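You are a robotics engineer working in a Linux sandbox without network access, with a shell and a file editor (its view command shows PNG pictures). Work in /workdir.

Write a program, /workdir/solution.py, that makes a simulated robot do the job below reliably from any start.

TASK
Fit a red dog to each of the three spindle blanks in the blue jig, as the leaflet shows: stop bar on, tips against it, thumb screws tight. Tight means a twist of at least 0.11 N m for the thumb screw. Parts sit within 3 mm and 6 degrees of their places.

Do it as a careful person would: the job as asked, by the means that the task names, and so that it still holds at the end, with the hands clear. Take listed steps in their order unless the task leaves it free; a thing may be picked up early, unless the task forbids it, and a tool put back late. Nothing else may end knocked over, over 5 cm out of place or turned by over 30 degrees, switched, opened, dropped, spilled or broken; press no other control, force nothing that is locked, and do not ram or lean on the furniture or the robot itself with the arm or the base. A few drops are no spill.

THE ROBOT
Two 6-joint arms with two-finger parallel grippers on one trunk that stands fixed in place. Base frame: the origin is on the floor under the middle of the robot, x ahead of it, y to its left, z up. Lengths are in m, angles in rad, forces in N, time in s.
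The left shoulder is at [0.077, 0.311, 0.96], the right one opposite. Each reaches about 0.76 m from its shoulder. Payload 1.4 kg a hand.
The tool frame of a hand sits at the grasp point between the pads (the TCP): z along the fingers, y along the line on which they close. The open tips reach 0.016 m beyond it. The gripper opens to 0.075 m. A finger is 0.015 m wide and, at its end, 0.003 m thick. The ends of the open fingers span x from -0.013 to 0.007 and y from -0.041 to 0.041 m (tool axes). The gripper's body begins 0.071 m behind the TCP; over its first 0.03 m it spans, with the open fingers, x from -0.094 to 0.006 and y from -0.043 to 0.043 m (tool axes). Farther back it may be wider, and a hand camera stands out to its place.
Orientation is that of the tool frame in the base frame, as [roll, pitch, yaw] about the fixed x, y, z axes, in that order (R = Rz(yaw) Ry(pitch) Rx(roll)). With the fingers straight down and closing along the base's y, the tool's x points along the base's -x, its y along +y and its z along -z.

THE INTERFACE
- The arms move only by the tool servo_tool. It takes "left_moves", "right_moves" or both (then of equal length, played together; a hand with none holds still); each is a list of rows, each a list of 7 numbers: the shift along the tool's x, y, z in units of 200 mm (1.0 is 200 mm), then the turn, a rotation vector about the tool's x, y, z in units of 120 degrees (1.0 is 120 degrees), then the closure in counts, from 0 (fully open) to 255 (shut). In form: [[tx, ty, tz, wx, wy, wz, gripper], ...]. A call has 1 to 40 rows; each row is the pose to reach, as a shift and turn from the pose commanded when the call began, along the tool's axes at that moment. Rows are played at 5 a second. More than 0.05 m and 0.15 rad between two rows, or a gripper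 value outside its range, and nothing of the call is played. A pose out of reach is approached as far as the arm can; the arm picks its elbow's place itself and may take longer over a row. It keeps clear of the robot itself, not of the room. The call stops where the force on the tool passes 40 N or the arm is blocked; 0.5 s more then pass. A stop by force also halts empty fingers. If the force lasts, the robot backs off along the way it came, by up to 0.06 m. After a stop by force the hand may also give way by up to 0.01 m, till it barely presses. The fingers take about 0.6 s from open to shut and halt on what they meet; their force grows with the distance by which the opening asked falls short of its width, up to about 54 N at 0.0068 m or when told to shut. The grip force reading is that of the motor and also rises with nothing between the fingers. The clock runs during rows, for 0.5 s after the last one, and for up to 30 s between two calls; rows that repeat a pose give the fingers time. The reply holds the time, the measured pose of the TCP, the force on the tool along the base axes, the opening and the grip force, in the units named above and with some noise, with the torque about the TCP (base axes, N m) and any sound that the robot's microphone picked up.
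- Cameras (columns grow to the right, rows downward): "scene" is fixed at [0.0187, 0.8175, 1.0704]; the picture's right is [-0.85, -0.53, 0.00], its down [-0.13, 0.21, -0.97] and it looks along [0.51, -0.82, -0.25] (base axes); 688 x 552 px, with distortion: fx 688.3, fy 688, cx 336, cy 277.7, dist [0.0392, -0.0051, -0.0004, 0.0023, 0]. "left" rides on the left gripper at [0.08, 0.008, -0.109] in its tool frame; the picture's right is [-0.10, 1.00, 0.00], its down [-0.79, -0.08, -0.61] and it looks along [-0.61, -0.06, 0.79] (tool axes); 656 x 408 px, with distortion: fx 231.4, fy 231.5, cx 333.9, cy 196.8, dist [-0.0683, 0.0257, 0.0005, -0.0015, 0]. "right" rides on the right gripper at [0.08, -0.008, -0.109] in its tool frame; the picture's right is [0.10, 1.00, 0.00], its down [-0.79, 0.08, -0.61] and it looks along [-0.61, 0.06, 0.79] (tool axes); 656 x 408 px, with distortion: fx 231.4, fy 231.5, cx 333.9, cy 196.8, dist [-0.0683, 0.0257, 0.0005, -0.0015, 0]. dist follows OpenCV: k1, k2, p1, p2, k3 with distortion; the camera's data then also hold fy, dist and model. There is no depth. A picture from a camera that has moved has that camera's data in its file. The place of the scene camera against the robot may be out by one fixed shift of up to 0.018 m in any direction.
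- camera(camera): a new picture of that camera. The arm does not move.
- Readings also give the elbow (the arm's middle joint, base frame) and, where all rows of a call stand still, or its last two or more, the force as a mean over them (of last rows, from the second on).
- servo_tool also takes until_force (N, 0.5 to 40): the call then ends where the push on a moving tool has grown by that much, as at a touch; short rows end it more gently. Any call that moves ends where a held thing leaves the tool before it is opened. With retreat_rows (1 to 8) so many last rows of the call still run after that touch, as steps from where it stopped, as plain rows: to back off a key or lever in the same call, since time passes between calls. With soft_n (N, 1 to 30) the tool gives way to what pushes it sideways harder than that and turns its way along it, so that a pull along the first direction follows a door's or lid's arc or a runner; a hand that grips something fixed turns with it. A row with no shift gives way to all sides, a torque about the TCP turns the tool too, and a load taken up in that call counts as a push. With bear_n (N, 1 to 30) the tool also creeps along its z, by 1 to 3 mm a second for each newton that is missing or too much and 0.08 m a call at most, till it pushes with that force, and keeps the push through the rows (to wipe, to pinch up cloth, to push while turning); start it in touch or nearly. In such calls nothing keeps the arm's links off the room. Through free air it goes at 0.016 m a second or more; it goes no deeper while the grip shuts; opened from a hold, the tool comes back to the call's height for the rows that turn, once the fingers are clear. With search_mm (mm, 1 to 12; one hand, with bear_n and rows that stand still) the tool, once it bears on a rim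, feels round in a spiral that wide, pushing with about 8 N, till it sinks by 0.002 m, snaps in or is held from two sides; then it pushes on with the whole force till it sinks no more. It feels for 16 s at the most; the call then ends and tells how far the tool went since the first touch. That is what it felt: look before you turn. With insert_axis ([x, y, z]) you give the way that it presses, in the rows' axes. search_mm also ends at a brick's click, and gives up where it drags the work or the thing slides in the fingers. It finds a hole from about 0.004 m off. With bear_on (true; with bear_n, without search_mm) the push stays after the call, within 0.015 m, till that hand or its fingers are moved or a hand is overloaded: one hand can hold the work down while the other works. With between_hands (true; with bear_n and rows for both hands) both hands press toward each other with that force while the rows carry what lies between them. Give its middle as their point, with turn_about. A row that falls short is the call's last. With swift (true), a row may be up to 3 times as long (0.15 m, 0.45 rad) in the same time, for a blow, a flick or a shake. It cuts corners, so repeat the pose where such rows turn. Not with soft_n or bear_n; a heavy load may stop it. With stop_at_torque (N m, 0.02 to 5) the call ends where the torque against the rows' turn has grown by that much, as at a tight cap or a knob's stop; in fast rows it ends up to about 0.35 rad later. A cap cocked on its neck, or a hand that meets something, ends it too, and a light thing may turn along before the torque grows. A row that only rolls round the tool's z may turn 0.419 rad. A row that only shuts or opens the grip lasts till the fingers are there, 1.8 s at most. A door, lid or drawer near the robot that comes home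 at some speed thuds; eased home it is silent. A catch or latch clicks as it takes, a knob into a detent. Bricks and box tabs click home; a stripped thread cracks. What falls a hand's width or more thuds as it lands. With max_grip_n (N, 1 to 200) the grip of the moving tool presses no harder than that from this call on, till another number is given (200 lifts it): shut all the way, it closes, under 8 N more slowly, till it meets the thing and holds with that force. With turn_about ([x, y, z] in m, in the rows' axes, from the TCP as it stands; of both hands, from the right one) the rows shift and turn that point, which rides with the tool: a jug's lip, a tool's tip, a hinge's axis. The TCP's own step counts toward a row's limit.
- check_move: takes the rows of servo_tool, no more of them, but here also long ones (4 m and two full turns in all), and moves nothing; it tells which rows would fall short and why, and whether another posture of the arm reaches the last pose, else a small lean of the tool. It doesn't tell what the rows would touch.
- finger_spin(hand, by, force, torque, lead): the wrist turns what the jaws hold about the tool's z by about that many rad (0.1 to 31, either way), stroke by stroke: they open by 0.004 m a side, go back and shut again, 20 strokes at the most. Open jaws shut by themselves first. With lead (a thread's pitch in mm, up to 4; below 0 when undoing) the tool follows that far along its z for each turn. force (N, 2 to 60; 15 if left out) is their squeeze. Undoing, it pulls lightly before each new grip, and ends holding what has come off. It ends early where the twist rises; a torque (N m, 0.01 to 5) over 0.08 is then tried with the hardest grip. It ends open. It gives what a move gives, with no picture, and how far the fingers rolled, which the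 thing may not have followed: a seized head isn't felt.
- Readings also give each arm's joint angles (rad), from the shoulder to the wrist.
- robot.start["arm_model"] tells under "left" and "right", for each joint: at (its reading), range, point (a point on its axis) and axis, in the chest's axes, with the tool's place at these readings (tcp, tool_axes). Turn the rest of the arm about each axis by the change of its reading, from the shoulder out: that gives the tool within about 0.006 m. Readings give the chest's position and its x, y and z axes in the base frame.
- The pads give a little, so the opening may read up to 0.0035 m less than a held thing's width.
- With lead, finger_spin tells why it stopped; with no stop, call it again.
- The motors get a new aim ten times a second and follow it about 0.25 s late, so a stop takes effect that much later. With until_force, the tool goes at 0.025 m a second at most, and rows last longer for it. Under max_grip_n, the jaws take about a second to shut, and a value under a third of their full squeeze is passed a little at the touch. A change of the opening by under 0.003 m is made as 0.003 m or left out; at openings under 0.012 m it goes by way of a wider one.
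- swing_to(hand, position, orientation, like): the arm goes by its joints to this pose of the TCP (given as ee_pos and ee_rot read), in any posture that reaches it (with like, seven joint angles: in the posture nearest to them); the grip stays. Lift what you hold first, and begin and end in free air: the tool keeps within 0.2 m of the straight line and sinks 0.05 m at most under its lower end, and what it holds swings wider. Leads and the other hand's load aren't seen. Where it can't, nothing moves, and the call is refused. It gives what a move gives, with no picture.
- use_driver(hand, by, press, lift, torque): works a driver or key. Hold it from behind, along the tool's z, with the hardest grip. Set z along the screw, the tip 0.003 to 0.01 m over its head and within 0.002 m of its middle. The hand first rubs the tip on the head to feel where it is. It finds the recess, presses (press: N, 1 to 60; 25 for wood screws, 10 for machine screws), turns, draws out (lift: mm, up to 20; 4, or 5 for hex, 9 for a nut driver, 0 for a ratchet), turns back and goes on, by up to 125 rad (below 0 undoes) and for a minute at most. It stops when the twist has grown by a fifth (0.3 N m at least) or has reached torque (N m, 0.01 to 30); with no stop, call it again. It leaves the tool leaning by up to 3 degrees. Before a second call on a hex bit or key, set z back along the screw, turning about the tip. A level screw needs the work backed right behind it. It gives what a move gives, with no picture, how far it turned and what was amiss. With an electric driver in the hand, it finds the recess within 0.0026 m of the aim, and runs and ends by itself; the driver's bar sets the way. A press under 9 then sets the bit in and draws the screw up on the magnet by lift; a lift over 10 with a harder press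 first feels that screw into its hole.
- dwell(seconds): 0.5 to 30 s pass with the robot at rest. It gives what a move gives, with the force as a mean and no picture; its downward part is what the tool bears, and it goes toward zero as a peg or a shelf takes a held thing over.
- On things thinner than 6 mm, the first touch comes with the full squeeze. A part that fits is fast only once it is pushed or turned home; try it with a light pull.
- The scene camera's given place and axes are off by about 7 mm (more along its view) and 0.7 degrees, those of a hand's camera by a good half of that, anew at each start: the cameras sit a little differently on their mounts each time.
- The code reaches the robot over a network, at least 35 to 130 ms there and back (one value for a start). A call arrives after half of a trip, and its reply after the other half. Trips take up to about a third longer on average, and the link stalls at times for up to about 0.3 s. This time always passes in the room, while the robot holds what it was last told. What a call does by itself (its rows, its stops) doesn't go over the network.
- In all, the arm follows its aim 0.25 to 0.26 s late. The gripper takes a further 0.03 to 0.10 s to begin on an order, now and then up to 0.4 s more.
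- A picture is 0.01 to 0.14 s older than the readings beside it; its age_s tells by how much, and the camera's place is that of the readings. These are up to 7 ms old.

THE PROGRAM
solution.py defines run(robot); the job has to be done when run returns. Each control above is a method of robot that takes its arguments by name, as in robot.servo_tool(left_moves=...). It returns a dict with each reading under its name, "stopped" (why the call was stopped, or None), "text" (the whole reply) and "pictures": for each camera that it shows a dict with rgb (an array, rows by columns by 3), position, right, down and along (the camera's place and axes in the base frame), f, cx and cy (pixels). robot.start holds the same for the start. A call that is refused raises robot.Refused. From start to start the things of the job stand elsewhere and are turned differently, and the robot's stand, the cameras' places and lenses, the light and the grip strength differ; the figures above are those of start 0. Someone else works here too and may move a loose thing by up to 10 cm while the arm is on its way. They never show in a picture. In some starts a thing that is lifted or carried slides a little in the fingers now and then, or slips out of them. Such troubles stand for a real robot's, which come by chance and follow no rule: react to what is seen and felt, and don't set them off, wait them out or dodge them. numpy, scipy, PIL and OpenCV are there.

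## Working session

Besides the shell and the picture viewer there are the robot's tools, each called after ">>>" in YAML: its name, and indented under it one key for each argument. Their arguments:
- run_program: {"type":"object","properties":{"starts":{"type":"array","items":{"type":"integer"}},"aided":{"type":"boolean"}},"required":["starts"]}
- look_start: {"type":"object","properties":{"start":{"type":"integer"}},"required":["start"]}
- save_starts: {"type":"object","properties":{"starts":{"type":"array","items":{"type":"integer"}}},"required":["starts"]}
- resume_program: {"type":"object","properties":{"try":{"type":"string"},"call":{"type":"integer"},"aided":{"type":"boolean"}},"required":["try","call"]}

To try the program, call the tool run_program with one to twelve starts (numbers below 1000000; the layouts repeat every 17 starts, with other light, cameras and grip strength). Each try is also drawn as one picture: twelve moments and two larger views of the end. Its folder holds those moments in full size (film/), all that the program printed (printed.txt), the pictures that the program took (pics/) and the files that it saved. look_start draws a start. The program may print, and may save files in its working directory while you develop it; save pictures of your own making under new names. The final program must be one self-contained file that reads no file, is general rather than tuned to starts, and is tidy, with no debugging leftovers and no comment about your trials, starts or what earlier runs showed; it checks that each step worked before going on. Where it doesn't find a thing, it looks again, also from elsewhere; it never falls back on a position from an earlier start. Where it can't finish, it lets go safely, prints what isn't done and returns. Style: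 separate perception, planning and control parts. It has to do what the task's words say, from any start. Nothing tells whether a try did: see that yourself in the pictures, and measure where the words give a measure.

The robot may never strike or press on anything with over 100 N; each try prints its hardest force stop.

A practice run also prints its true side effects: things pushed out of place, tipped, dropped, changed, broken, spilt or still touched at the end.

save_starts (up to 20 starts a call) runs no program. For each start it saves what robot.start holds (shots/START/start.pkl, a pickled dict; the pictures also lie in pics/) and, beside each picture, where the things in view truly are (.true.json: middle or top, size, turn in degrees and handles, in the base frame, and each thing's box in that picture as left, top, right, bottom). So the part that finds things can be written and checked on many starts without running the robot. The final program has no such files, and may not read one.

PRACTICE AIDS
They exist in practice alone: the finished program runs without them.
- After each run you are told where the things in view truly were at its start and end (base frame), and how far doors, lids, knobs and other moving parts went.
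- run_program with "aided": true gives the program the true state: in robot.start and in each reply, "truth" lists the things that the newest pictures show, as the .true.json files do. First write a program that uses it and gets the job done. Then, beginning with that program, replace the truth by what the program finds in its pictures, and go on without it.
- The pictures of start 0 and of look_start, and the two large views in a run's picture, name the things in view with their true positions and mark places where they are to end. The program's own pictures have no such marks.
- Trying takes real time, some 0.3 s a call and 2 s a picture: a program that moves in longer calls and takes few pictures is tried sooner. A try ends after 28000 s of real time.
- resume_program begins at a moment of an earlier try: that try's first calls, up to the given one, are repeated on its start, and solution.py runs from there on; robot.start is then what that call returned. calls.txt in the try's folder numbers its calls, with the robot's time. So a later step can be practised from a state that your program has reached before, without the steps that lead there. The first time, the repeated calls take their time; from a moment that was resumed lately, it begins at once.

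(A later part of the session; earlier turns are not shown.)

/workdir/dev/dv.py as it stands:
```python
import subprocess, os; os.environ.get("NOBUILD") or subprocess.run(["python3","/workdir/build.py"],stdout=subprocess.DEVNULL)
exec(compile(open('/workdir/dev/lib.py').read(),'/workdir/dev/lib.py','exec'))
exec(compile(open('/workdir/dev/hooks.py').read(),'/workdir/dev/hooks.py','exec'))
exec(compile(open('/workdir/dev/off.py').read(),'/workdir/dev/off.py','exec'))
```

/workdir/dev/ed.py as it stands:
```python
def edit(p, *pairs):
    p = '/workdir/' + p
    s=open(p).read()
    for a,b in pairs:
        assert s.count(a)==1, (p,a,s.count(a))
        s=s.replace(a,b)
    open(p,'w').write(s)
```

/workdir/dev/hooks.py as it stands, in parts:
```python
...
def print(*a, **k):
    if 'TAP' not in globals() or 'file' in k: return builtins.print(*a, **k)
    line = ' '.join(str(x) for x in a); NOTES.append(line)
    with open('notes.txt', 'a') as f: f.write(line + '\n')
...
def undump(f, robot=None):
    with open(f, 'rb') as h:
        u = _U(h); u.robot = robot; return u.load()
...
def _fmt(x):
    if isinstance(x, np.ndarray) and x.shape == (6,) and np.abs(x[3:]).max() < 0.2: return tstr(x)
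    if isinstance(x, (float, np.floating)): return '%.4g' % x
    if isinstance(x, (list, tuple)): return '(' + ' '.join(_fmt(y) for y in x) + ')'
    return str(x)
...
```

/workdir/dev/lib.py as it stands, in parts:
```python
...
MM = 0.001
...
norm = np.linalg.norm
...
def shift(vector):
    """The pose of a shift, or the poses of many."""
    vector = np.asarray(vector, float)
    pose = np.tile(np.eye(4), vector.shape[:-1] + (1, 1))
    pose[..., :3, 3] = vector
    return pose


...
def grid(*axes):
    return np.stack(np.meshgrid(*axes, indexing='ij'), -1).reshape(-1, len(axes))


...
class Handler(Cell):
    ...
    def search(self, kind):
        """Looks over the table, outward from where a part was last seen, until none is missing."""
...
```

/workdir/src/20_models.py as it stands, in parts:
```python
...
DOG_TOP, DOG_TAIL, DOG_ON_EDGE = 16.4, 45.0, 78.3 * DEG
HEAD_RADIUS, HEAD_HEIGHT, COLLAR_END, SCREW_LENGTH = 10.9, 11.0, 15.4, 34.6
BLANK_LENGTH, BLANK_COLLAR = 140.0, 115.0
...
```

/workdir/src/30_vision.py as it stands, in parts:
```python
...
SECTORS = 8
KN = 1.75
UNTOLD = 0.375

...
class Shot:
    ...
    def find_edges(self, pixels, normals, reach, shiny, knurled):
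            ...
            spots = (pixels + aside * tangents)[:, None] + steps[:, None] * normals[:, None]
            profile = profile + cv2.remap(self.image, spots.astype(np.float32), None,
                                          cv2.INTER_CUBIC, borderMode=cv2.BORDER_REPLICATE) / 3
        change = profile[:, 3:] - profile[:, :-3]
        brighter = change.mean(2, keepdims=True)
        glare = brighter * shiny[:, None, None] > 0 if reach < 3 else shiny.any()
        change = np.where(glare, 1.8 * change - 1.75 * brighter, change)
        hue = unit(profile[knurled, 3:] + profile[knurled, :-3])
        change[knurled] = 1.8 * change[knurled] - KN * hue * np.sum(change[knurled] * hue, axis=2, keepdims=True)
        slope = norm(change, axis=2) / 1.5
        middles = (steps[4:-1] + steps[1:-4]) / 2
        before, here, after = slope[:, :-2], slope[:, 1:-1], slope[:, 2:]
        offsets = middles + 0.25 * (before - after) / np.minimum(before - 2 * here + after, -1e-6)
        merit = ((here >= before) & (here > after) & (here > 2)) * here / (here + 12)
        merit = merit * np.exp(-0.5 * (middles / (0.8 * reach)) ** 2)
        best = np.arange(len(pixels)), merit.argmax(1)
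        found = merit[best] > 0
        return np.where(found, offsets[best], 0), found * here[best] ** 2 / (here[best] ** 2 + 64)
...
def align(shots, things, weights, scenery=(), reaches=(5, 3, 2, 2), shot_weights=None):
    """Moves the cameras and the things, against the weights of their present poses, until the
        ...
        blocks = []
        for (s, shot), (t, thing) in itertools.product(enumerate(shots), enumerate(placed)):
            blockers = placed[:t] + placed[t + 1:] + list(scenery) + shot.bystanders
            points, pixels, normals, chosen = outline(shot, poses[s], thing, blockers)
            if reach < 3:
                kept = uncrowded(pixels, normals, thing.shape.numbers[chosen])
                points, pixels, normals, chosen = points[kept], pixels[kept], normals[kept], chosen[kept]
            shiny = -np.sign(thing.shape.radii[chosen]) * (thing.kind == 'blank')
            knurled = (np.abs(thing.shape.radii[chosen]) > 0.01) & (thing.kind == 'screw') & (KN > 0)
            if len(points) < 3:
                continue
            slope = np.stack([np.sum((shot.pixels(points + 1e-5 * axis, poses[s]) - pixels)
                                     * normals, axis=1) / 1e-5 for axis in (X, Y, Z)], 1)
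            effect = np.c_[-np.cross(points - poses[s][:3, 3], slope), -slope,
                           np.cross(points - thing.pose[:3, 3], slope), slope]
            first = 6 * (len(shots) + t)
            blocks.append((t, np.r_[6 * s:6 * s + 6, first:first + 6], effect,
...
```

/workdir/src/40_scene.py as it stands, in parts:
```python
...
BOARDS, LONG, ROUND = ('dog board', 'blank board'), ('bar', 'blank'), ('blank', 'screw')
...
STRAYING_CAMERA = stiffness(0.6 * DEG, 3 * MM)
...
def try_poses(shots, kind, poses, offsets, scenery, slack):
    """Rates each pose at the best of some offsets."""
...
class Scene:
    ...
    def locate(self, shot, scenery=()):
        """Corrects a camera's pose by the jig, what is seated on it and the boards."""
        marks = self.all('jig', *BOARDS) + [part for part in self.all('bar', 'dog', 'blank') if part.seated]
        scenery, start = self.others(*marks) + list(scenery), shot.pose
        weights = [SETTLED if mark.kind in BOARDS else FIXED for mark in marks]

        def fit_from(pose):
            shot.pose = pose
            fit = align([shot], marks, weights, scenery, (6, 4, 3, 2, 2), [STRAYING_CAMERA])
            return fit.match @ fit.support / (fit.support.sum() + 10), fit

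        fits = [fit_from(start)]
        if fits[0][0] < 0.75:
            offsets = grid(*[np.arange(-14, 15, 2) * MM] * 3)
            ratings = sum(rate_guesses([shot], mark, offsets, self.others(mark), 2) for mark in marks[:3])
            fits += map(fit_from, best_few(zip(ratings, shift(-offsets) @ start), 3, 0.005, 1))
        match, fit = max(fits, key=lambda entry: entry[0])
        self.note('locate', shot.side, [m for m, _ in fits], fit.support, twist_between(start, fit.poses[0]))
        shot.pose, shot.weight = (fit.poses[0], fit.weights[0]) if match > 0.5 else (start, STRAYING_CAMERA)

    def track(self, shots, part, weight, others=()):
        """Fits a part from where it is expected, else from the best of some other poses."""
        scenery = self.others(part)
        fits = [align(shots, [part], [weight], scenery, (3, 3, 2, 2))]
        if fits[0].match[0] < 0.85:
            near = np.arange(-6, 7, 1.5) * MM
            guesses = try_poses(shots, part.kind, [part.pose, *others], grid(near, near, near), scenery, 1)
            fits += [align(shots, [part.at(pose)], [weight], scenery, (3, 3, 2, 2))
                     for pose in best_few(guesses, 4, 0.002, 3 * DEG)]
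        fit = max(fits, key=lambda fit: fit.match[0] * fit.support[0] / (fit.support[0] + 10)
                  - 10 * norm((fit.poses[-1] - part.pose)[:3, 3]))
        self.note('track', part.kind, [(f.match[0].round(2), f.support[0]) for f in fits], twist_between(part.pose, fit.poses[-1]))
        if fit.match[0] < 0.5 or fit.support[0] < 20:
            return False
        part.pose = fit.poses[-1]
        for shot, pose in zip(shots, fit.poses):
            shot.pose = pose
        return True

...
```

```bash
cd /workdir; python3 - <<'E'
exec(open('/workdir/dev/ed.py').read())
edit('src/30_vision.py',("KN = 1.75\n",""),
("""        change[knurled] = 1.8 * change[knurled] - KN * hue * np.sum(change[knurled] * hue, axis=2, keepdims=True)
""","""        shading = hue * np.sum(change[knurled] * hue, axis=2, keepdims=True)
        change[knurled] = 1.8 * change[knurled] - 1.75 * shading
"""),
(" & (thing.kind == 'screw') & (KN > 0)"," & (thing.kind == 'screw')"))
edit('src/20_models.py',("= 10.9, 11.0, 15.4, 34.6","= 11.0, 11.0, 15.4, 34.6"))
edit('src/40_scene.py',
("""            fit = align([shot], marks, weights, scenery, (6, 4, 3, 2, 2), [STRAYING_CAMERA])
            return fit.match @ fit.support / (fit.support.sum() + 10), fit
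""","""            fit = align([shot], marks, weights, scenery, (6, 4, 3, 2, 2), [STRAYING_CAMERA])
            jump = norm((fit.poses[0] - start)[:3, 3])
            return fit.match @ fit.support / (fit.support.sum() + 25) - 10 * jump, fit
"""),
("""        if fits[0][0] < 0.75:
            offsets = grid(*[np.arange(-14, 15, 2) * MM] * 3)
""","""        if fits[0][0] < 0.7 and fits[0][1].support.sum() > 80:
            offsets = grid(*[np.arange(-10, 11, 2) * MM] * 3)
"""),
("""            guesses = try_poses(shots, part.kind, [part.pose, *others], grid(near, near, near), scenery, 1)
""","""            slides = np.array([-48, -36, -24, -12, 12, 24, 36, 48] if part.kind in LONG else []) * MM
            poses = [part.pose, *others, *shift(np.outer(slides, part.lengthwise)) @ part.pose]
            guesses = try_poses(shots, part.kind, poses, grid(near, near, near), scenery, 1)
"""),
("""                  - 10 * norm((fit.poses[-1] - part.pose)[:3, 3]))
""","""                  - min(10 * norm((fit.poses[-1] - part.pose)[:3, 3]), 0.12))
"""))
E
cat > /tmp/trk.py <<'E'
exec(open('/workdir/dev/dv.py').read())
import glob,sys
for r in sys.argv[1:]:
    for f in sorted(glob.glob(r+'/tr_*.pkl'),key=lambda f:int(f.split('tr_')[1][:-4])):
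        s,shots,part,a,k=undump(f)
        if part.kind not in LONG: continue
        log=[]; s.note=lambda *x: log.append(x); p0=part.pose; t=time.process_time()
        ok=s.track(shots,part,*a,**k)
        _,_,ms,tw=log[0]
        if len(ms)>1: print(r[-7:],f.split('/')[-1],part.kind,len(shots),ok,_fmt(ms),'along %.1f'%(tw[3:]@part.lengthwise*1e3),_fmt(tw),'%.1fs'%(time.process_time()-t),flush=True)
E
python3 /tmp/trk.py runs/034_start10 runs/034_start7 runs/034_start4 > /tmp/l1.txt & sleep 2; NOBUILD=1 python3 /tmp/trk.py runs/034_start9 runs/034_start6 runs/034_start8 > /tmp/l2.txt; wait; cat /tmp/l1.txt /tmp/l2.txt | cut -c1-200
```

```text
start10 tr_255.pkl blank 2 True ((0.8 268) (0.62 239) (0.65 238) (0.82 266) (0.73 259)) along -0.2 rot [-0.28 -0.   -0.12] mm [ 0.43  0.24 -1.27] 0.6s
start10 tr_279.pkl blank 1 True ((0.82 235) (0.91 206) (0.91 201) (0.75 165) (0.73 135)) along -5.3 rot [ 1.63 -0.33  0.45] mm [ 2.45  5.12 -5.32] 0.3s
start10 tr_303.pkl blank 2 True ((0.53 291) (0.89 294) (0.69 297) (0.89 294) (0.57 298)) along 0.9 rot [4.9  0.07 0.66] mm [-0.12 -1.3   3.77] 0.9s
start10 tr_372.pkl blank 1 True ((0.82 196) (0.81 198) (0.75 171) (0.59 135) (0.74 160)) along -0.0 rot [-0.2   0.04 -0.19] mm [-0.07  0.05  0.18] 0.3s
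start10 tr_374.pkl blank 1 True ((0.83 236) (0.82 213) (0.77 204) (0.77 188) (0.65 131)) along 0.4 rot [-0.14  0.03 -0.1 ] mm [-0.09 -0.4   0.16] 0.3s
_start7 tr_238.pkl blank 1 True ((0.82 203) (0.83 178) (0.85 176) (0.78 138) (0.77 156)) along 0.1 rot [ 0.03 -0.01  0.05] mm [ 0.11 -0.12  0.25] 0.3s
_start7 tr_240.pkl blank 1 True ((0.83 236) (0.85 213) (0.87 210) (0.76 172) (0.66 142)) along 0.5 rot [-0.38  0.12 -0.07] mm [-0.33 -0.38  0.47] 0.3s
_start7 tr_259.pkl blank 2 True ((0.81 272) (0.68 225) (0.7 247) (0.72 208) (0.81 272)) along 0.5 rot [-0.59 -0.02 -0.28] mm [ 0.58 -0.48 -0.46] 0.6s
_start7 tr_284.pkl blank 1 True ((0.84 234) (0.82 199) (0.83 207) (0.83 189) (0.8 176)) along 0.0 rot [ 0.06 -0.02  0.05] mm [ 0.05 -0.04  0.5 ] 0.3s
_start7 tr_313.pkl blank 2 True ((0.83 326) (0.84 325) (0.77 305) (0.68 334) (0.69 254)) along -0.4 rot [-0.59 -0.02 -0.42] mm [-0.03  0.4  -0.69] 0.6s
_start4 tr_317.pkl blank 2 True ((0.8 280) (0.84 279) (0.75 281) (0.68 281) (0.52 275)) along 1.5 rot [ 1.33 -0.02 -0.14] mm [-0.54 -1.47  0.09] 0.8s
_start4 tr_366.pkl blank 2 True ((0.82 250) (0.71 237) (0.81 250) (0.7 256) (0.82 251)) along -0.6 rot [0.35 0.   0.02] mm [ 0.17  0.59 -0.02] 0.8s
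_start4 tr_373.pkl blank 2 True ((0.84 340) (0.82 331) (0.84 344) (0.74 333) (0.72 342)) along -0.6 rot [-0.11  0.   -0.08] mm [-0.22  0.61 -0.43] 0.6s
_start9 tr_074.pkl bar 1 True ((0.25 261) (0.92 183) (0.98 188) (0.78 184) (0.63 164)) along -30.8 rot [-1.72 -0.29 -1.6 ] mm [ -8.77 -30.75  -4.1 ] 0.3s
_start9 tr_076.pkl bar 1 True ((0.59 199) (0.95 264) (0.97 266) (0.78 188) (0.77 267)) along -30.9 rot [-2.25  2.42 -0.79] mm [ -1.54 -30.91   2.92] 0.2s
_start9 tr_098.pkl bar 2 True ((0.67 367) (0.94 366) (0.66 324) (0.71 394) (0.69 360)) along -30.2 rot [-0.05 -2.1   0.38] mm [30.    0.53  4.26] 0.8s
_start9 tr_102.pkl bar 2 True ((0.61 332) (0.96 369) (0.96 369) (0.78 358) (0.67 400)) along -30.3 rot [-0.19 -0.01  0.11] mm [30.35  0.38 -0.23] 0.9s
_start9 tr_106.pkl bar 2 True ((0.69 368) (0.97 372) (0.97 372) (0.7 354) (0.74 400)) along -30.8 rot [0.11 0.   0.  ] mm [30.75  0.58 -0.28] 0.8s
_start9 tr_110.pkl bar 2 True ((0.66 369) (0.95 372) (0.95 372) (0.73 381) (0.73 357)) along -25.5 rot [-0.36  0.19  0.11] mm [25.54  0.15  0.68] 0.9s
_start9 tr_114.pkl bar 2 True ((0.66 367) (0.96 371) (0.95 372) (0.72 395) (0.67 357)) along -25.7 rot [-0.36  0.13  0.08] mm [25.7   0.12  0.24] 0.8s
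_start9 tr_118.pkl bar 2 True ((0.64 318) (0.96 374) (0.96 374) (0.7 365) (0.71 330)) along -21.2 rot [ 0.06  0.04 -0.21] mm [21.16  0.02  0.27] 0.8s
_start9 tr_122.pkl bar 2 True ((0.64 360) (0.97 387) (0.97 387) (0.8 366) (0.73 357)) along -21.1 rot [ 0.01 -0.01 -0.18] mm [21.09  0.12  0.09] 0.8s
_start9 tr_126.pkl bar 2 True ((0.68 363) (0.96 386) (0.96 386) (0.75 365) (0.68 336)) along -20.5 rot [0.14 0.07 0.02] mm [20.51  0.14  0.02] 0.8s
_start9 tr_130.pkl bar 2 True ((0.73 361) (0.97 387) (0.97 387) (0.75 363) (0.68 349)) along -20.9 rot [ 0.21 -0.04 -0.07] mm [20.85  0.2  -0.44] 0.8s
_start9 tr_134.pkl bar 2 True ((0.66 363) (0.95 385) (0.95 384) (0.7 361) (0.73 349)) along -20.2 rot [-0.35  0.12  0.07] mm [20.15  0.23  0.34] 0.9s
_start9 tr_148.pkl bar 2 True ((0.66 370) (0.94 368) (0.94 368) (0.74 367) (0.62 360)) along -21.8 rot [-0.78 -1.41  0.42] mm [21.78 -0.25  0.12] 0.9s
_start9 tr_152.pkl bar 2 True ((0.69 367) (0.96 367) (0.73 364) (0.74 371) (0.73 371)) along -20.3 rot [-0.1   0.07  0.03] mm [20.29  0.31 -0.24] 0.9s
_start9 tr_156.pkl bar 2 True ((0.64 370) (0.95 368) (0.97 368) (0.69 362) (0.7 359)) along -20.2 rot [-0.02  0.14  0.01] mm [20.24  0.12 -0.05] 0.8s
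_start9 tr_160.pkl bar 2 True ((0.67 369) (0.96 364) (0.96 364) (0.68 376) (0.67 376)) along -14.8 rot [-0.18 -0.08 -0.08] mm [14.76  0.43 -0.  ] 0.8s
_start9 tr_164.pkl bar 2 True ((0.64 370) (0.89 367) (0.89 367) (0.65 373) (0.67 371)) along -14.6 rot [-0.25 -0.07 -0.07] mm [14.61 -0.45 -0.33] 0.8s
_start9 tr_168.pkl bar 2 True ((0.63 319) (0.93 368) (0.93 368) (0.68 328) (0.68 330)) along -14.0 rot [ 0.09 -0.24 -0.14] mm [14.04  0.19  0.32] 0.8s
_start9 tr_172.pkl bar 2 True ((0.71 368) (0.93 369) (0.94 369) (0.72 368) (0.73 370)) along -14.5 rot [ 0.1  -0.21 -0.12] mm [14.47  0.2   0.56] 0.8s
_start9 tr_176.pkl bar 2 True ((0.67 371) (0.95 369) (0.95 370) (0.72 347) (0.71 367)) along -14.2 rot [ 0.04 -0.01 -0.13] mm [14.16 -0.37 -0.35] 0.8s
_start9 tr_180.pkl bar 2 True ((0.7 374) (0.95 368) (0.96 368) (0.71 371) (0.61 331)) along -14.4 rot [ 0.17  0.04 -0.15] mm [14.36  0.28 -0.46] 0.8s
_start9 tr_184.pkl bar 2 True ((0.7 372) (0.94 370) (0.94 370) (0.68 332) (0.68 323)) along -13.6 rot [-0.4  -0.05  0.  ] mm [13.62 -0.04 -0.02] 0.8s
_start9 tr_198.pkl bar 2 True ((0.55 357) (0.94 389) (0.95 389) (0.71 364) (0.75 364)) along -13.6 rot [ 0.29  2.76 -0.62] mm [13.46 -0.24 -2.92] 0.9s
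_start9 tr_202.pkl bar 2 True ((0.7 356) (0.94 339) (0.94 337) (0.95 359) (0.94 358)) along -7.6 rot [-0.42 -0.18  0.08] mm [ 7.64 -0.28  0.55] 0.8s
_start9 tr_206.pkl bar 2 True ((0.76 357) (0.97 356) (0.97 356) (0.97 356) (0.72 381)) along -7.6 rot [-0.26 -0.15  0.06] mm [ 7.64 -0.51  0.35] 0.8s
_start9 tr_355.pkl blank 1 True ((0.84 176) (0.89 138) (0.85 136) (0.82 129) (0.82 161)) along 0.2 rot [-0.18  0.05 -0.18] mm [-0.04 -0.19 -0.26] 0.3s
_start9 tr_373.pkl blank 2 True ((0.59 160) (0.64 148) (0.58 166) (0.53 158) (0.54 156)) along -5.0 rot [-2.94  0.02 -0.3 ] mm [-0.16  4.99 -0.31] 0.8s
_start9 tr_395.pkl blank 2 True ((0.73 160) (0.73 147) (0.72 154) (0.61 144) (0.45 190)) along -0.9 rot [ 0.27 -0.01 -0.41] mm [-0.53  0.89  0.85] 0.8s
_start9 tr_402.pkl blank 2 True ((0.76 234) (0.81 217) (0.75 248) (0.59 180) (0.7 241)) along -0.9 rot [-0.95 -0.   -0.55] mm [1.26 0.89 0.45] 0.6s
_start9 tr_458.pkl blank 2 True ((0.84 248) (0.68 226) (0.7 245) (0.7 187) (0.73 239)) along -1.4 rot [0.27 0.   0.01] mm [ 0.24  1.38 -0.9 ] 0.5s
_start9 tr_484.pkl blank 1 True ((0.84 191) (0.93 191) (0.89 173) (0.84 139) (0.87 157)) along -0.7 rot [ 0.09 -0.03 -0.05] mm [-0.15  0.74 -2.88] 0.2s
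_start9 tr_486.pkl blank 1 True ((0.84 224) (0.8 167) (0.78 199) (0.79 158) (0.77 155)) along -0.3 rot [ 0.12 -0.04  0.03] mm [ 0.07  0.31 -0.05] 0.2s
_start9 tr_498.pkl blank 2 True ((0.77 251) (0.77 251) (0.69 235) (0.62 228) (0.76 250)) along -0.3 rot [0.44 0.   0.01] mm [-0.15  0.27 -0.51] 0.8s
_start6 tr_281.pkl blank 2 True ((0.85 327) (0.73 292) (0.85 321) (0.76 304) (0.7 310)) along -1.0 rot [-0.3  -0.   -0.13] mm [ 0.51  0.99 -1.45] 0.6s
_start6 tr_305.pkl blank 1 True ((0.81 230) (0.79 173) (0.79 157) (0.85 211) (0.78 129)) along -0.2 rot [-0.06  0.01 -0.03] mm [-0.15  0.19  0.31] 0.2s
_start6 tr_307.pkl blank 1 True ((0.84 234) (0.84 212) (0.79 198) (0.72 166) (0.73 169)) along 0.3 rot [-0.16  0.03  0.14] mm [ 0.13 -0.37  0.63] 0.2s
_start6 tr_327.pkl blank 2 True ((0.63 301) (0.87 305) (0.69 296) (0.85 304) (0.52 291)) along 1.6 rot [4.   0.01 0.27] mm [ 0.21 -1.86  3.57] 0.8s
_start6 tr_358.pkl blank 1 True ((0.82 234) (0.86 214) (0.77 163) (0.74 137) (0.84 210)) along 0.0 rot [-0.32  0.05 -0.08] mm [ 0.26 -0.05  0.73] 0.2s
_start6 tr_382.pkl blank 2 True ((0.82 293) (0.82 293) (0.65 294) (0.65 278) (0.6 292)) along -0.4 rot [0.53 0.   0.01] mm [-0.12  0.39 -1.09] 0.9s
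_start6 tr_389.pkl blank 2 True ((0.78 343) (0.79 342) (0.72 329) (0.65 326) (0.62 322)) along -0.8 rot [-0.07 -0.   -0.03] mm [-0.16  0.83 -1.08] 0.6s
_start8 tr_230.pkl blank 1 True ((0.84 222) (0.79 215) (0.8 205) (0.82 171) (0.78 161)) along -0.0 rot [-0.55  0.26  0.07] mm [-0.04  0.06  0.76] 0.3s
_start8 tr_290.pkl blank 1 True ((0.81 232) (0.88 206) (0.83 152) (0.82 165) (0.78 141)) along 0.0 rot [-0.5   0.24  0.08] mm [ 0.   -0.05  0.28] 0.2s
_start8 tr_292.pkl blank 1 True ((0.85 235) (0.81 202) (0.75 185) (0.69 180) (0.68 151)) along 0.2 rot [-0.2   0.09  0.07] mm [-0.03 -0.24  0.63] 0.3s
_start8 tr_330.pkl blank 1 True ((0.41 191) (0.58 150) (0.41 140) (0.45 138) (0.56 156)) along 29.6 rot [ 0.04  0.   -0.12] mm [ -0.4  -29.86  -6.05] 0.3s
_start8 tr_332.pkl blank 1 False ((0.45 173) (0.45 121) (0.41 117) (0.44 148) (0.46 118)) along 0.0 rot [-0.35 -0.04 -0.71] mm [0.57 0.02 0.28] 0.3s
_start8 tr_408.pkl blank 1 False ((0.38 199) (0.5 135) (0.4 159) (0.48 153) (0.39 171)) along -0.2 rot [ 0.82 -0.31  0.14] mm [-0.02  0.21  0.77] 0.3s
_start8 tr_443.pkl blank 1 True ((0.5 108) (0.82 45) (0.86 77) (0.8 49) (0.75 28)) along 30.2 rot [-0.03 -0.79 -0.92] mm [29.91 -6.07 -7.23] 0.3s
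```

```bash
cd /workdir; for r in runs/034_*; do grep -h -A2 -E "^#[0-9]+ approach" $r/notes.txt | grep -v '^--' | paste - - - | python3 -c "
import sys,re,numpy as np
for l in sys.stdin:
    v=np.array(re.search(r'mm \[(.*?)\]',l).group(1).split(),float)
    if np.linalg.norm(v)>2.0: print('$r'[-7:],l.strip()[:260])
"; done; cat runs/034_start4/printed.txt | tail -30 | cut -c1-220
```

```text
start10 #88 approach rot [ 0.11 -0.35 -0.34] mm [ 1.67 -2.52 -0.78]	#89 gap 0.0155 0.016 rot [ 0.04 -0.25 -0.39] mm [ 1.34 -1.85 -0.48]	#91 hold ((0.9 124) (0.95 104) (0.98 227) (0.88 100)) rot [-0.99 -2.14  1.46] mm [ 0.65 -0.09 -0.96]
start10 #293 approach rot [-0.17 -0.32  0.29] mm [2.16 0.81 4.55]	#294 gap 0.0072 0.008 rot [-0.04 -0.    0.17] mm [1.27 0.6  3.68]	#296 hold ((0.79 135) (0.81 132) (0.75 136) (0.76 135)) rot [-0.05  5.76 -0.14] mm [ 2.81  0.57 -2.88]
start10 #348 approach rot [-0.25  0.28  0.02] mm [-0.89 -2.43 -2.66]	#349 gap 0.0069 0.008 rot [-0.36  0.3   0.08] mm [-0.49 -2.33 -2.16]	   [#350 servo_tool: stopped in row 7 (right hand): the held thing left the tool; the commanded pose is now the measured one]
start10 #622 approach rot [ 3.67 -0.53 -0.85] mm [ 0.27 -7.66 33.53]	#623 gap 0 0.0218 rot [ 3.48 -0.59 -0.93] mm [ 0.46 -7.96 33.2 ]	middle thumb screw: the jaws did not meet the screw as planned
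start10 #652 approach rot [-0.16  0.   -0.44] mm [-0.94 -1.8   7.14]	#653 gap 0.0205 0.0218 rot [-0.16  0.   -0.44] mm [-0.84 -1.6   7.14]	#655 hold ((1 71) (0.99 69) (0.98 84) (0.98 64)) rot [-0.79 18.09 -0.65] mm [ 0.35 -0.25  2.28]
start10 #684 approach rot [-1.57 -0.56  0.48] mm [-2.49 -0.32  8.26]	#685 gap 0.0207 0.0218 rot [-1.57 -0.56  0.48] mm [-2.49 -0.32  8.26]	#687 hold ((0.82 110) (0.87 112) (0.8 138) (0.9 123)) rot [ 0.3  -4.1  -0.46] mm [ 1.24 -0.54 -4.27]
start10 #922 approach rot [0.03 0.11 0.23] mm [-2.3   0.96 -0.95]	#923 gap 0.0204 0.0218 rot [0.04 0.11 0.23] mm [-2.2   0.76 -0.95]	#925 hold ((0.86 50) (1 43) (1 42) (0.86 35)) rot [0.02 9.38 0.04] mm [-0.31  0.09  2.48]
start10 #955 approach rot [ 0.47 -0.46 -0.12] mm [1.   1.24 2.82]	#956 gap 0.0206 0.0218 rot [ 0.46 -0.46 -0.12] mm [0.99 1.44 2.82]	#958 hold ((0.75 125) (0.77 128) (0.77 126) (0.84 131)) rot [ 0.05  3.36 -0.06] mm [ 0.47 -0.62  3.53]
start10 #987 approach rot [-0.52  0.54  0.39] mm [2.21 1.95 6.76]	#988 gap 0.0206 0.0218 rot [-0.58  0.47  0.46] mm [2.41 1.65 6.93]	#990 hold ((0.87 128) (0.88 128) (0.88 124) (0.83 142)) rot [-0.16 -0.28  0.22] mm [-1.87  0.23  0.16]
start10 #1019 approach rot [0.12 0.18 0.12] mm [ 0.36  1.94 -0.36]	#1020 gap 0.0206 0.0218 rot [0.2  0.25 0.18] mm [-0.14  2.14 -0.34]	#1022 hold ((0.94 67) (1 18) (0.97 67) (0.91 67)) rot [0.16 1.11 0.35] mm [-0.46 -0.13  2.08]
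_start4 #307 approach rot [ 0.31  1.   -0.14] mm [-3.44  0.17 -3.53]	#308 gap 0.007 0.008 rot [ 0.16  0.36 -0.23] mm [-1.   -0.25 -3.38]	#310 hold ((0.76 126) (0.71 126) (0.52 137) (0.62 125)) rot [-0.    0.86 -0.  ] mm [ 0.41 -0.12  0.09]
_start4 #444 approach rot [-0.07  0.17  0.6 ] mm [-1.67  3.2   8.71]	#445 gap 0.0207 0.0218 rot [-0.11  0.13  0.6 ] mm [-1.57  3.1   8.71]	#447 hold ((0.85 132) (0.89 134) (0.91 132) (0.94 124)) rot [-0.31 -5.08  0.44] mm [-2.   -0.33  0.65]
_start4 #476 approach rot [-0.26 -0.24  0.16] mm [-0.5   0.59  2.42]	#477 gap 0.0204 0.0218 rot [-0.23 -0.28  0.16] mm [-0.58  1.17  2.61]	#479 hold ((0.79 132) (0.69 126) (0.5 121) (0.83 134)) rot [ 0.62  3.91 -1.66] mm [ 0.53 -0.32 -0.95]
_start4 #540 approach rot [-0.5  -0.33  0.16] mm [-1.03  0.09  1.72]	#541 gap 0.0207 0.0218 rot [-0.27 -0.5   0.06] mm [-0.26  0.18  1.67]	#543 hold ((0.96 102) (0.96 100) (0.95 102) (0.7 129)) rot [ 0.67 -0.27 -0.48] mm [ 0.39 -0.34 -0.45]
_start4 #613 approach rot [ 0.25 -0.11  0.21] mm [2.38 2.12 5.83]	#614 gap 0.0207 0.0218 rot [ 0.12 -0.26  0.25] mm [3.25 1.81 6.23]	   [#615 servo_tool: stopped in row 5 (left hand): the held thing left the tool; the commanded pose is now the measured one]
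_start4 #652 approach rot [-0.27  0.64  0.16] mm [-2.44 -0.22  1.74]	#653 gap 0.0207 0.0218 rot [-0.27  0.64  0.16] mm [-2.64 -0.22  1.74]	#655 hold ((0.75 131) (0.67 127) (0.6 131) (0.5 127)) rot [-0.3   0.52  0.68] mm [0.42 0.18 0.24]
_start6 #88 approach rot [ 0.11  0.19 -0.09] mm [-0.72 -1.27 -1.69]	#89 gap 0.0154 0.016 rot [ 0.05  0.08 -0.16] mm [-0.42 -1.08 -1.61]	#91 hold ((0.99 137) (0.99 137) (0.99 138) (0.73 140)) rot [-0.66 -0.05  0.29] mm [-2.29 -0.08 -0.61]
_start6 #372 approach rot [-0.13  0.38 -0.17] mm [-0.47 -2.68 -1.43]	#373 gap 0.007 0.008 rot [-0.13  0.38 -0.17] mm [-0.77 -2.68 -1.62]	#375 hold ((0.79 141) (0.77 137) (0.94 140) (0.83 139)) rot [ 0.   -0.42  0.  ] mm [ 1.26 -0.2   0.59]
_start6 #428 approach rot [ 0.01 -0.78  0.19] mm [2.91 1.16 3.15]	#429 gap 0.0205 0.0218 rot [ 0.11 -0.87  0.37] mm [3.8  0.98 3.54]	#431 hold ((0.87 142) (0.78 128) (0.77 128) (0.85 147)) rot [ 0.32  1.75 -0.78] mm [-0.16  0.27 -0.53]
_start6 #460 approach rot [ 0.12 -0.3   0.29] mm [2.3  2.5  0.77]	#461 gap 0.0208 0.0218 rot [ 0.12 -0.3   0.29] mm [2.4  2.69 0.98]	#463 hold ((0.86 133) (0.87 111) (0.83 129) (0.83 137)) rot [-0.89 -1.64  1.45] mm [-0.42  0.32 -0.18]
_start6 #872 approach rot [-0.23  0.05 -0.21] mm [ 1.14 -1.87  1.04]	#873 gap 0.0205 0.0218 rot [-0.23  0.05 -0.21] mm [ 1.04 -2.17  1.24]	#875 hold ((0.81 124) (0.9 123) (0.82 128) (0.8 115)) rot [-0.05 -5.63  0.06] mm [-1.41  0.53  2.42]
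_start7 #88 approach rot [ 0.26 -0.11 -0.26] mm [ 1.34 -1.25  2.26]	#89 gap 0.0152 0.016 rot [ 0.57 -0.75 -0.41] mm [ 4.04 -0.04  6.82]	#91 hold ((0.99 112) (1 115) (0.59 142) (0.71 170)) rot [-1.86  2.16  0.6 ] mm [-1.79  0.06  3.99]
_start7 #296 approach rot [0.04 0.02 0.26] mm [-1.15  1.85 -0.76]	#297 gap 0.007 0.008 rot [-0.06 -0.12  0.32] mm [-0.39  2.39 -0.53]	#299 hold ((0.79 137) (0.86 131) (0.93 134) (0.7 140)) rot [-0.04  1.16 -0.14] mm [-1.35  0.16  0.71]
_start7 #351 approach rot [-0.03  0.22 -0.03] mm [-0.35 -0.78 -2.33]	#352 gap 0.0068 0.008 rot [-0.03  0.22 -0.03] mm [-0.35 -0.78 -2.33]	#354 hold ((0.92 136) (0.92 136) (0.82 128) (0.86 134)) rot [0.05 0.25 0.17] mm [ 0.97 -0.    0.23]
_start7 #404 approach rot [-0.28  0.75  0.05] mm [-2.86  0.29  2.71]	#405 gap 0.0043 0.005 rot [-0.18  0.34  0.17] mm [-0.7   0.57  3.05]	#407 hold ((0.68 97) (0.81 118) (0.73 122) (0.67 86)) rot [ -0.01 -20.2   -0.67] mm [ 1.91 -0.18  2.81]
_start7 #436 approach rot [-0.64 -0.75  0.49] mm [ 4.17  3.26 18.7 ]	#437 gap 0.0205 0.0218 rot [-0.53 -0.89  0.57] mm [ 4.25  3.76 18.69]	#439 hold ((0.78 137) (0.89 129) (0.91 126) (0.79 137)) rot [ 0.15 -2.85 -0.21] mm [ 6.49 -0.76 -4.13]
_start7 #468 approach rot [-0.72 -0.13  0.12] mm [-1.18 -0.14  2.55]	#469 gap 0.0205 0.0218 rot [-0.56 -0.29  0.13] mm [-0.51  0.08  2.42]	#471 hold ((0.83 132) (0.72 123) (0.84 128) (0.81 134)) rot [ 0.3   2.73 -0.76] mm [-1.22 -0.4   0.77]
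_start7 #712 approach rot [-0.15  0.04  0.11] mm [0.14 2.36 0.72]	#713 gap 0.0104 0.005 rot [-0.15  0.04  0.11] mm [0.14 2.36 0.72]	middle thumb screw: the jaws did not meet the screw as planned
_start7 #743 approach rot [ 0.42  0.12 -0.36] mm [ 0.18 -2.95  1.72]	#744 gap 0.0042 0.005 rot [ 0.35  0.06 -0.44] mm [ 0.37 -2.94  1.81]	#746 hold ((0 0) (0.6 35) (0.71 24) (0 0)) rot [-0.12  5.32 -0.12] mm [ 3.19 -0.19  4.7 ]
_start7 #962 approach rot [-0.14  0.02 -0.31] mm [-0.2  -2.3   1.29]	#963 gap 0.0204 0.0218 rot [-0.03  0.01 -0.25] mm [-0.29 -2.1   1.2 ]	#965 hold ((0.98 58) (0.66 41) (1 55) (0.96 57)) rot [-0.14 -1.04 -0.21] mm [-0.64  0.01 -0.18]
_start7 #994 approach rot [ 1.28  0.39 -0.02] mm [-3.14  2.21  5.85]	#995 gap 0.0205 0.0218 rot [ 1.12  0.08 -0.02] mm [-2.33  1.74  6.01]	#997 hold ((0.85 89) (0.84 90) (0.84 88) (0.83 88)) rot [-0.04 -1.47  0.03] mm [ 1.43 -0.38 -1.31]
_start8 #304 approach rot [-0.09  0.1  -0.35] mm [-0.53 -2.04 -1.76]	#305 gap 0.0069 0.008 rot [-0.09  0.1  -0.35] mm [-0.63 -2.04 -1.76]	#307 hold ((0.76 137) (0.74 139) (0.8 138) (0.67 139)) rot [-0.05  0.07 -0.16] mm [-0.47  0.07  1.33]
_start8 #457 approach rot [ 5.75 -0.47  2.66] mm [ 5.58 28.2   5.61]	#458 gap 0.0117 0.008 rot [ 6.1  -0.57  2.85] mm [ 5.41 29.49  5.54]	middle blank: the jaws did not meet the blank as planned
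_start9 #88 approach rot [ 0.32 -1.45 -0.02] mm [5.8  1.53 5.71]	#89 gap 0.0155 0.016 rot [ 0.37 -1.07 -0.12] mm [4.31 1.63 6.86]	#91 hold ((0.53 182) (0.46 154) (0.5 146) (0.55 211)) rot [-1.58 -0.12  0.55] mm [ 0.07 -0.19 -0.07]
_start9 #280 approach rot [ 0.02 -0.61  0.  ] mm [1.68 0.39 4.38]	#281 gap 0.0116 0.0118 rot [ 0.02 -0.72  0.  ] mm [1.78 0.29 3.97]	#283 hold ((0.94 175) (0.91 179) (0.95 164) (0.81 165)) rot [ 0.36  1.98 -0.32] mm [-0.65  0.14 -0.07]
_start9 #441 approach rot [ 0.19 -0.31  0.34] mm [2.01 2.92 0.99]	#442 gap 0.007 0.008 rot [ 0.22 -0.21  0.26] mm [1.02 3.02 0.41]	#444 hold ((0.91 116) (0.85 134) (0.88 119) (0.64 113)) rot [0.09 0.27 0.26] mm [ 0.3   0.15 -0.06]
_start9 #883 approach rot [ 0.08 -0.27 -0.21] mm [ 2.34 -1.16  2.03]	#884 gap 0.0206 0.0218 rot [ 0.12 -0.43 -0.28] mm [ 3.62 -1.27  3.11]	#886 hold ((0.92 71) (0.9 71) (0.67 76) (0.89 71)) rot [-0.09  0.62 -0.2 ] mm [ 1.32 -0.04 -0.69]
_start9 #915 approach rot [-2.23 -2.15  0.93] mm [ 2.38  0.42 15.55]	#916 gap 0.0206 0.0218 rot [-2.19 -2.11  1.04] mm [ 2.38  0.23 15.44]	#918 hold ((0.87 92) (0.86 93) (0.84 94) (0.64 137)) rot [ 0.66 -3.55 -0.42] mm [ 1.38 -0.49  0.59]
_start9 #947 approach rot [-0.46 -0.04 -0.3 ] mm [ 0.68 -2.47  1.81]	#948 gap 0.0206 0.0218 rot [-0.5  -0.08 -0.3 ] mm [ 0.69 -2.37  1.81]	#950 hold ((0.9 29) (0.96 71) (0.97 67) (0.98 42)) rot [ 0.72 12.77  0.51] mm [-1.03 -0.28  3.99]
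_start9 #1026 approach rot [ 1.68 -0.06 -0.44] mm [-1.29  3.49  4.41]	#1027 gap 0.0206 0.0218 rot [ 1.6  -0.24 -0.57] mm [-1.19  3.5   4.21]	#1029 hold ((0.9 129) (0.89 131) (0.9 137) (0.77 106)) rot [ 0.13 -1.26 -0.18] mm [-0.44 -0.49  1.75]
survey@64 . stop_bar@108 .. fdog@157 . mdog@202 . ndog@237 s-0.8 fblank@283 s-0.2 mblank@338 s-1.5 nblank@386 aside aside aside aside !![#504 servo_tool: stopped in row 4 (right hand): the held thing left the tool; the c
 search !![#544 servo_tool: stopped in row 4 (right hand): the held thing left the tool; the commanded pose is now the measured one] !!far thumb screw: the right arm was stopped@545
 search aside !![#576 servo_tool: stopped in row 4 (right hand): the held thing left the tool; the commanded pose is now the measured one] !!far thumb screw: the right arm was stopped@577
 search !![#615 servo_tool: stopped in row 5 (left hand): the held thing left the tool; the commanded pose is now the measured one] !!far thumb screw: the left arm was stopped@616
 search . T0.05/0.01 T0.04/0.05 T0.04/0.07 T0.04/0.07 T0.29/0.3 fscrew@814 .. T0.28/0.31 mscrew@1000 . T0.22/0.22 nscrew@1157 end@1158 
SUMMARY all done clock 2211.3 cpu 303 MB 414
```

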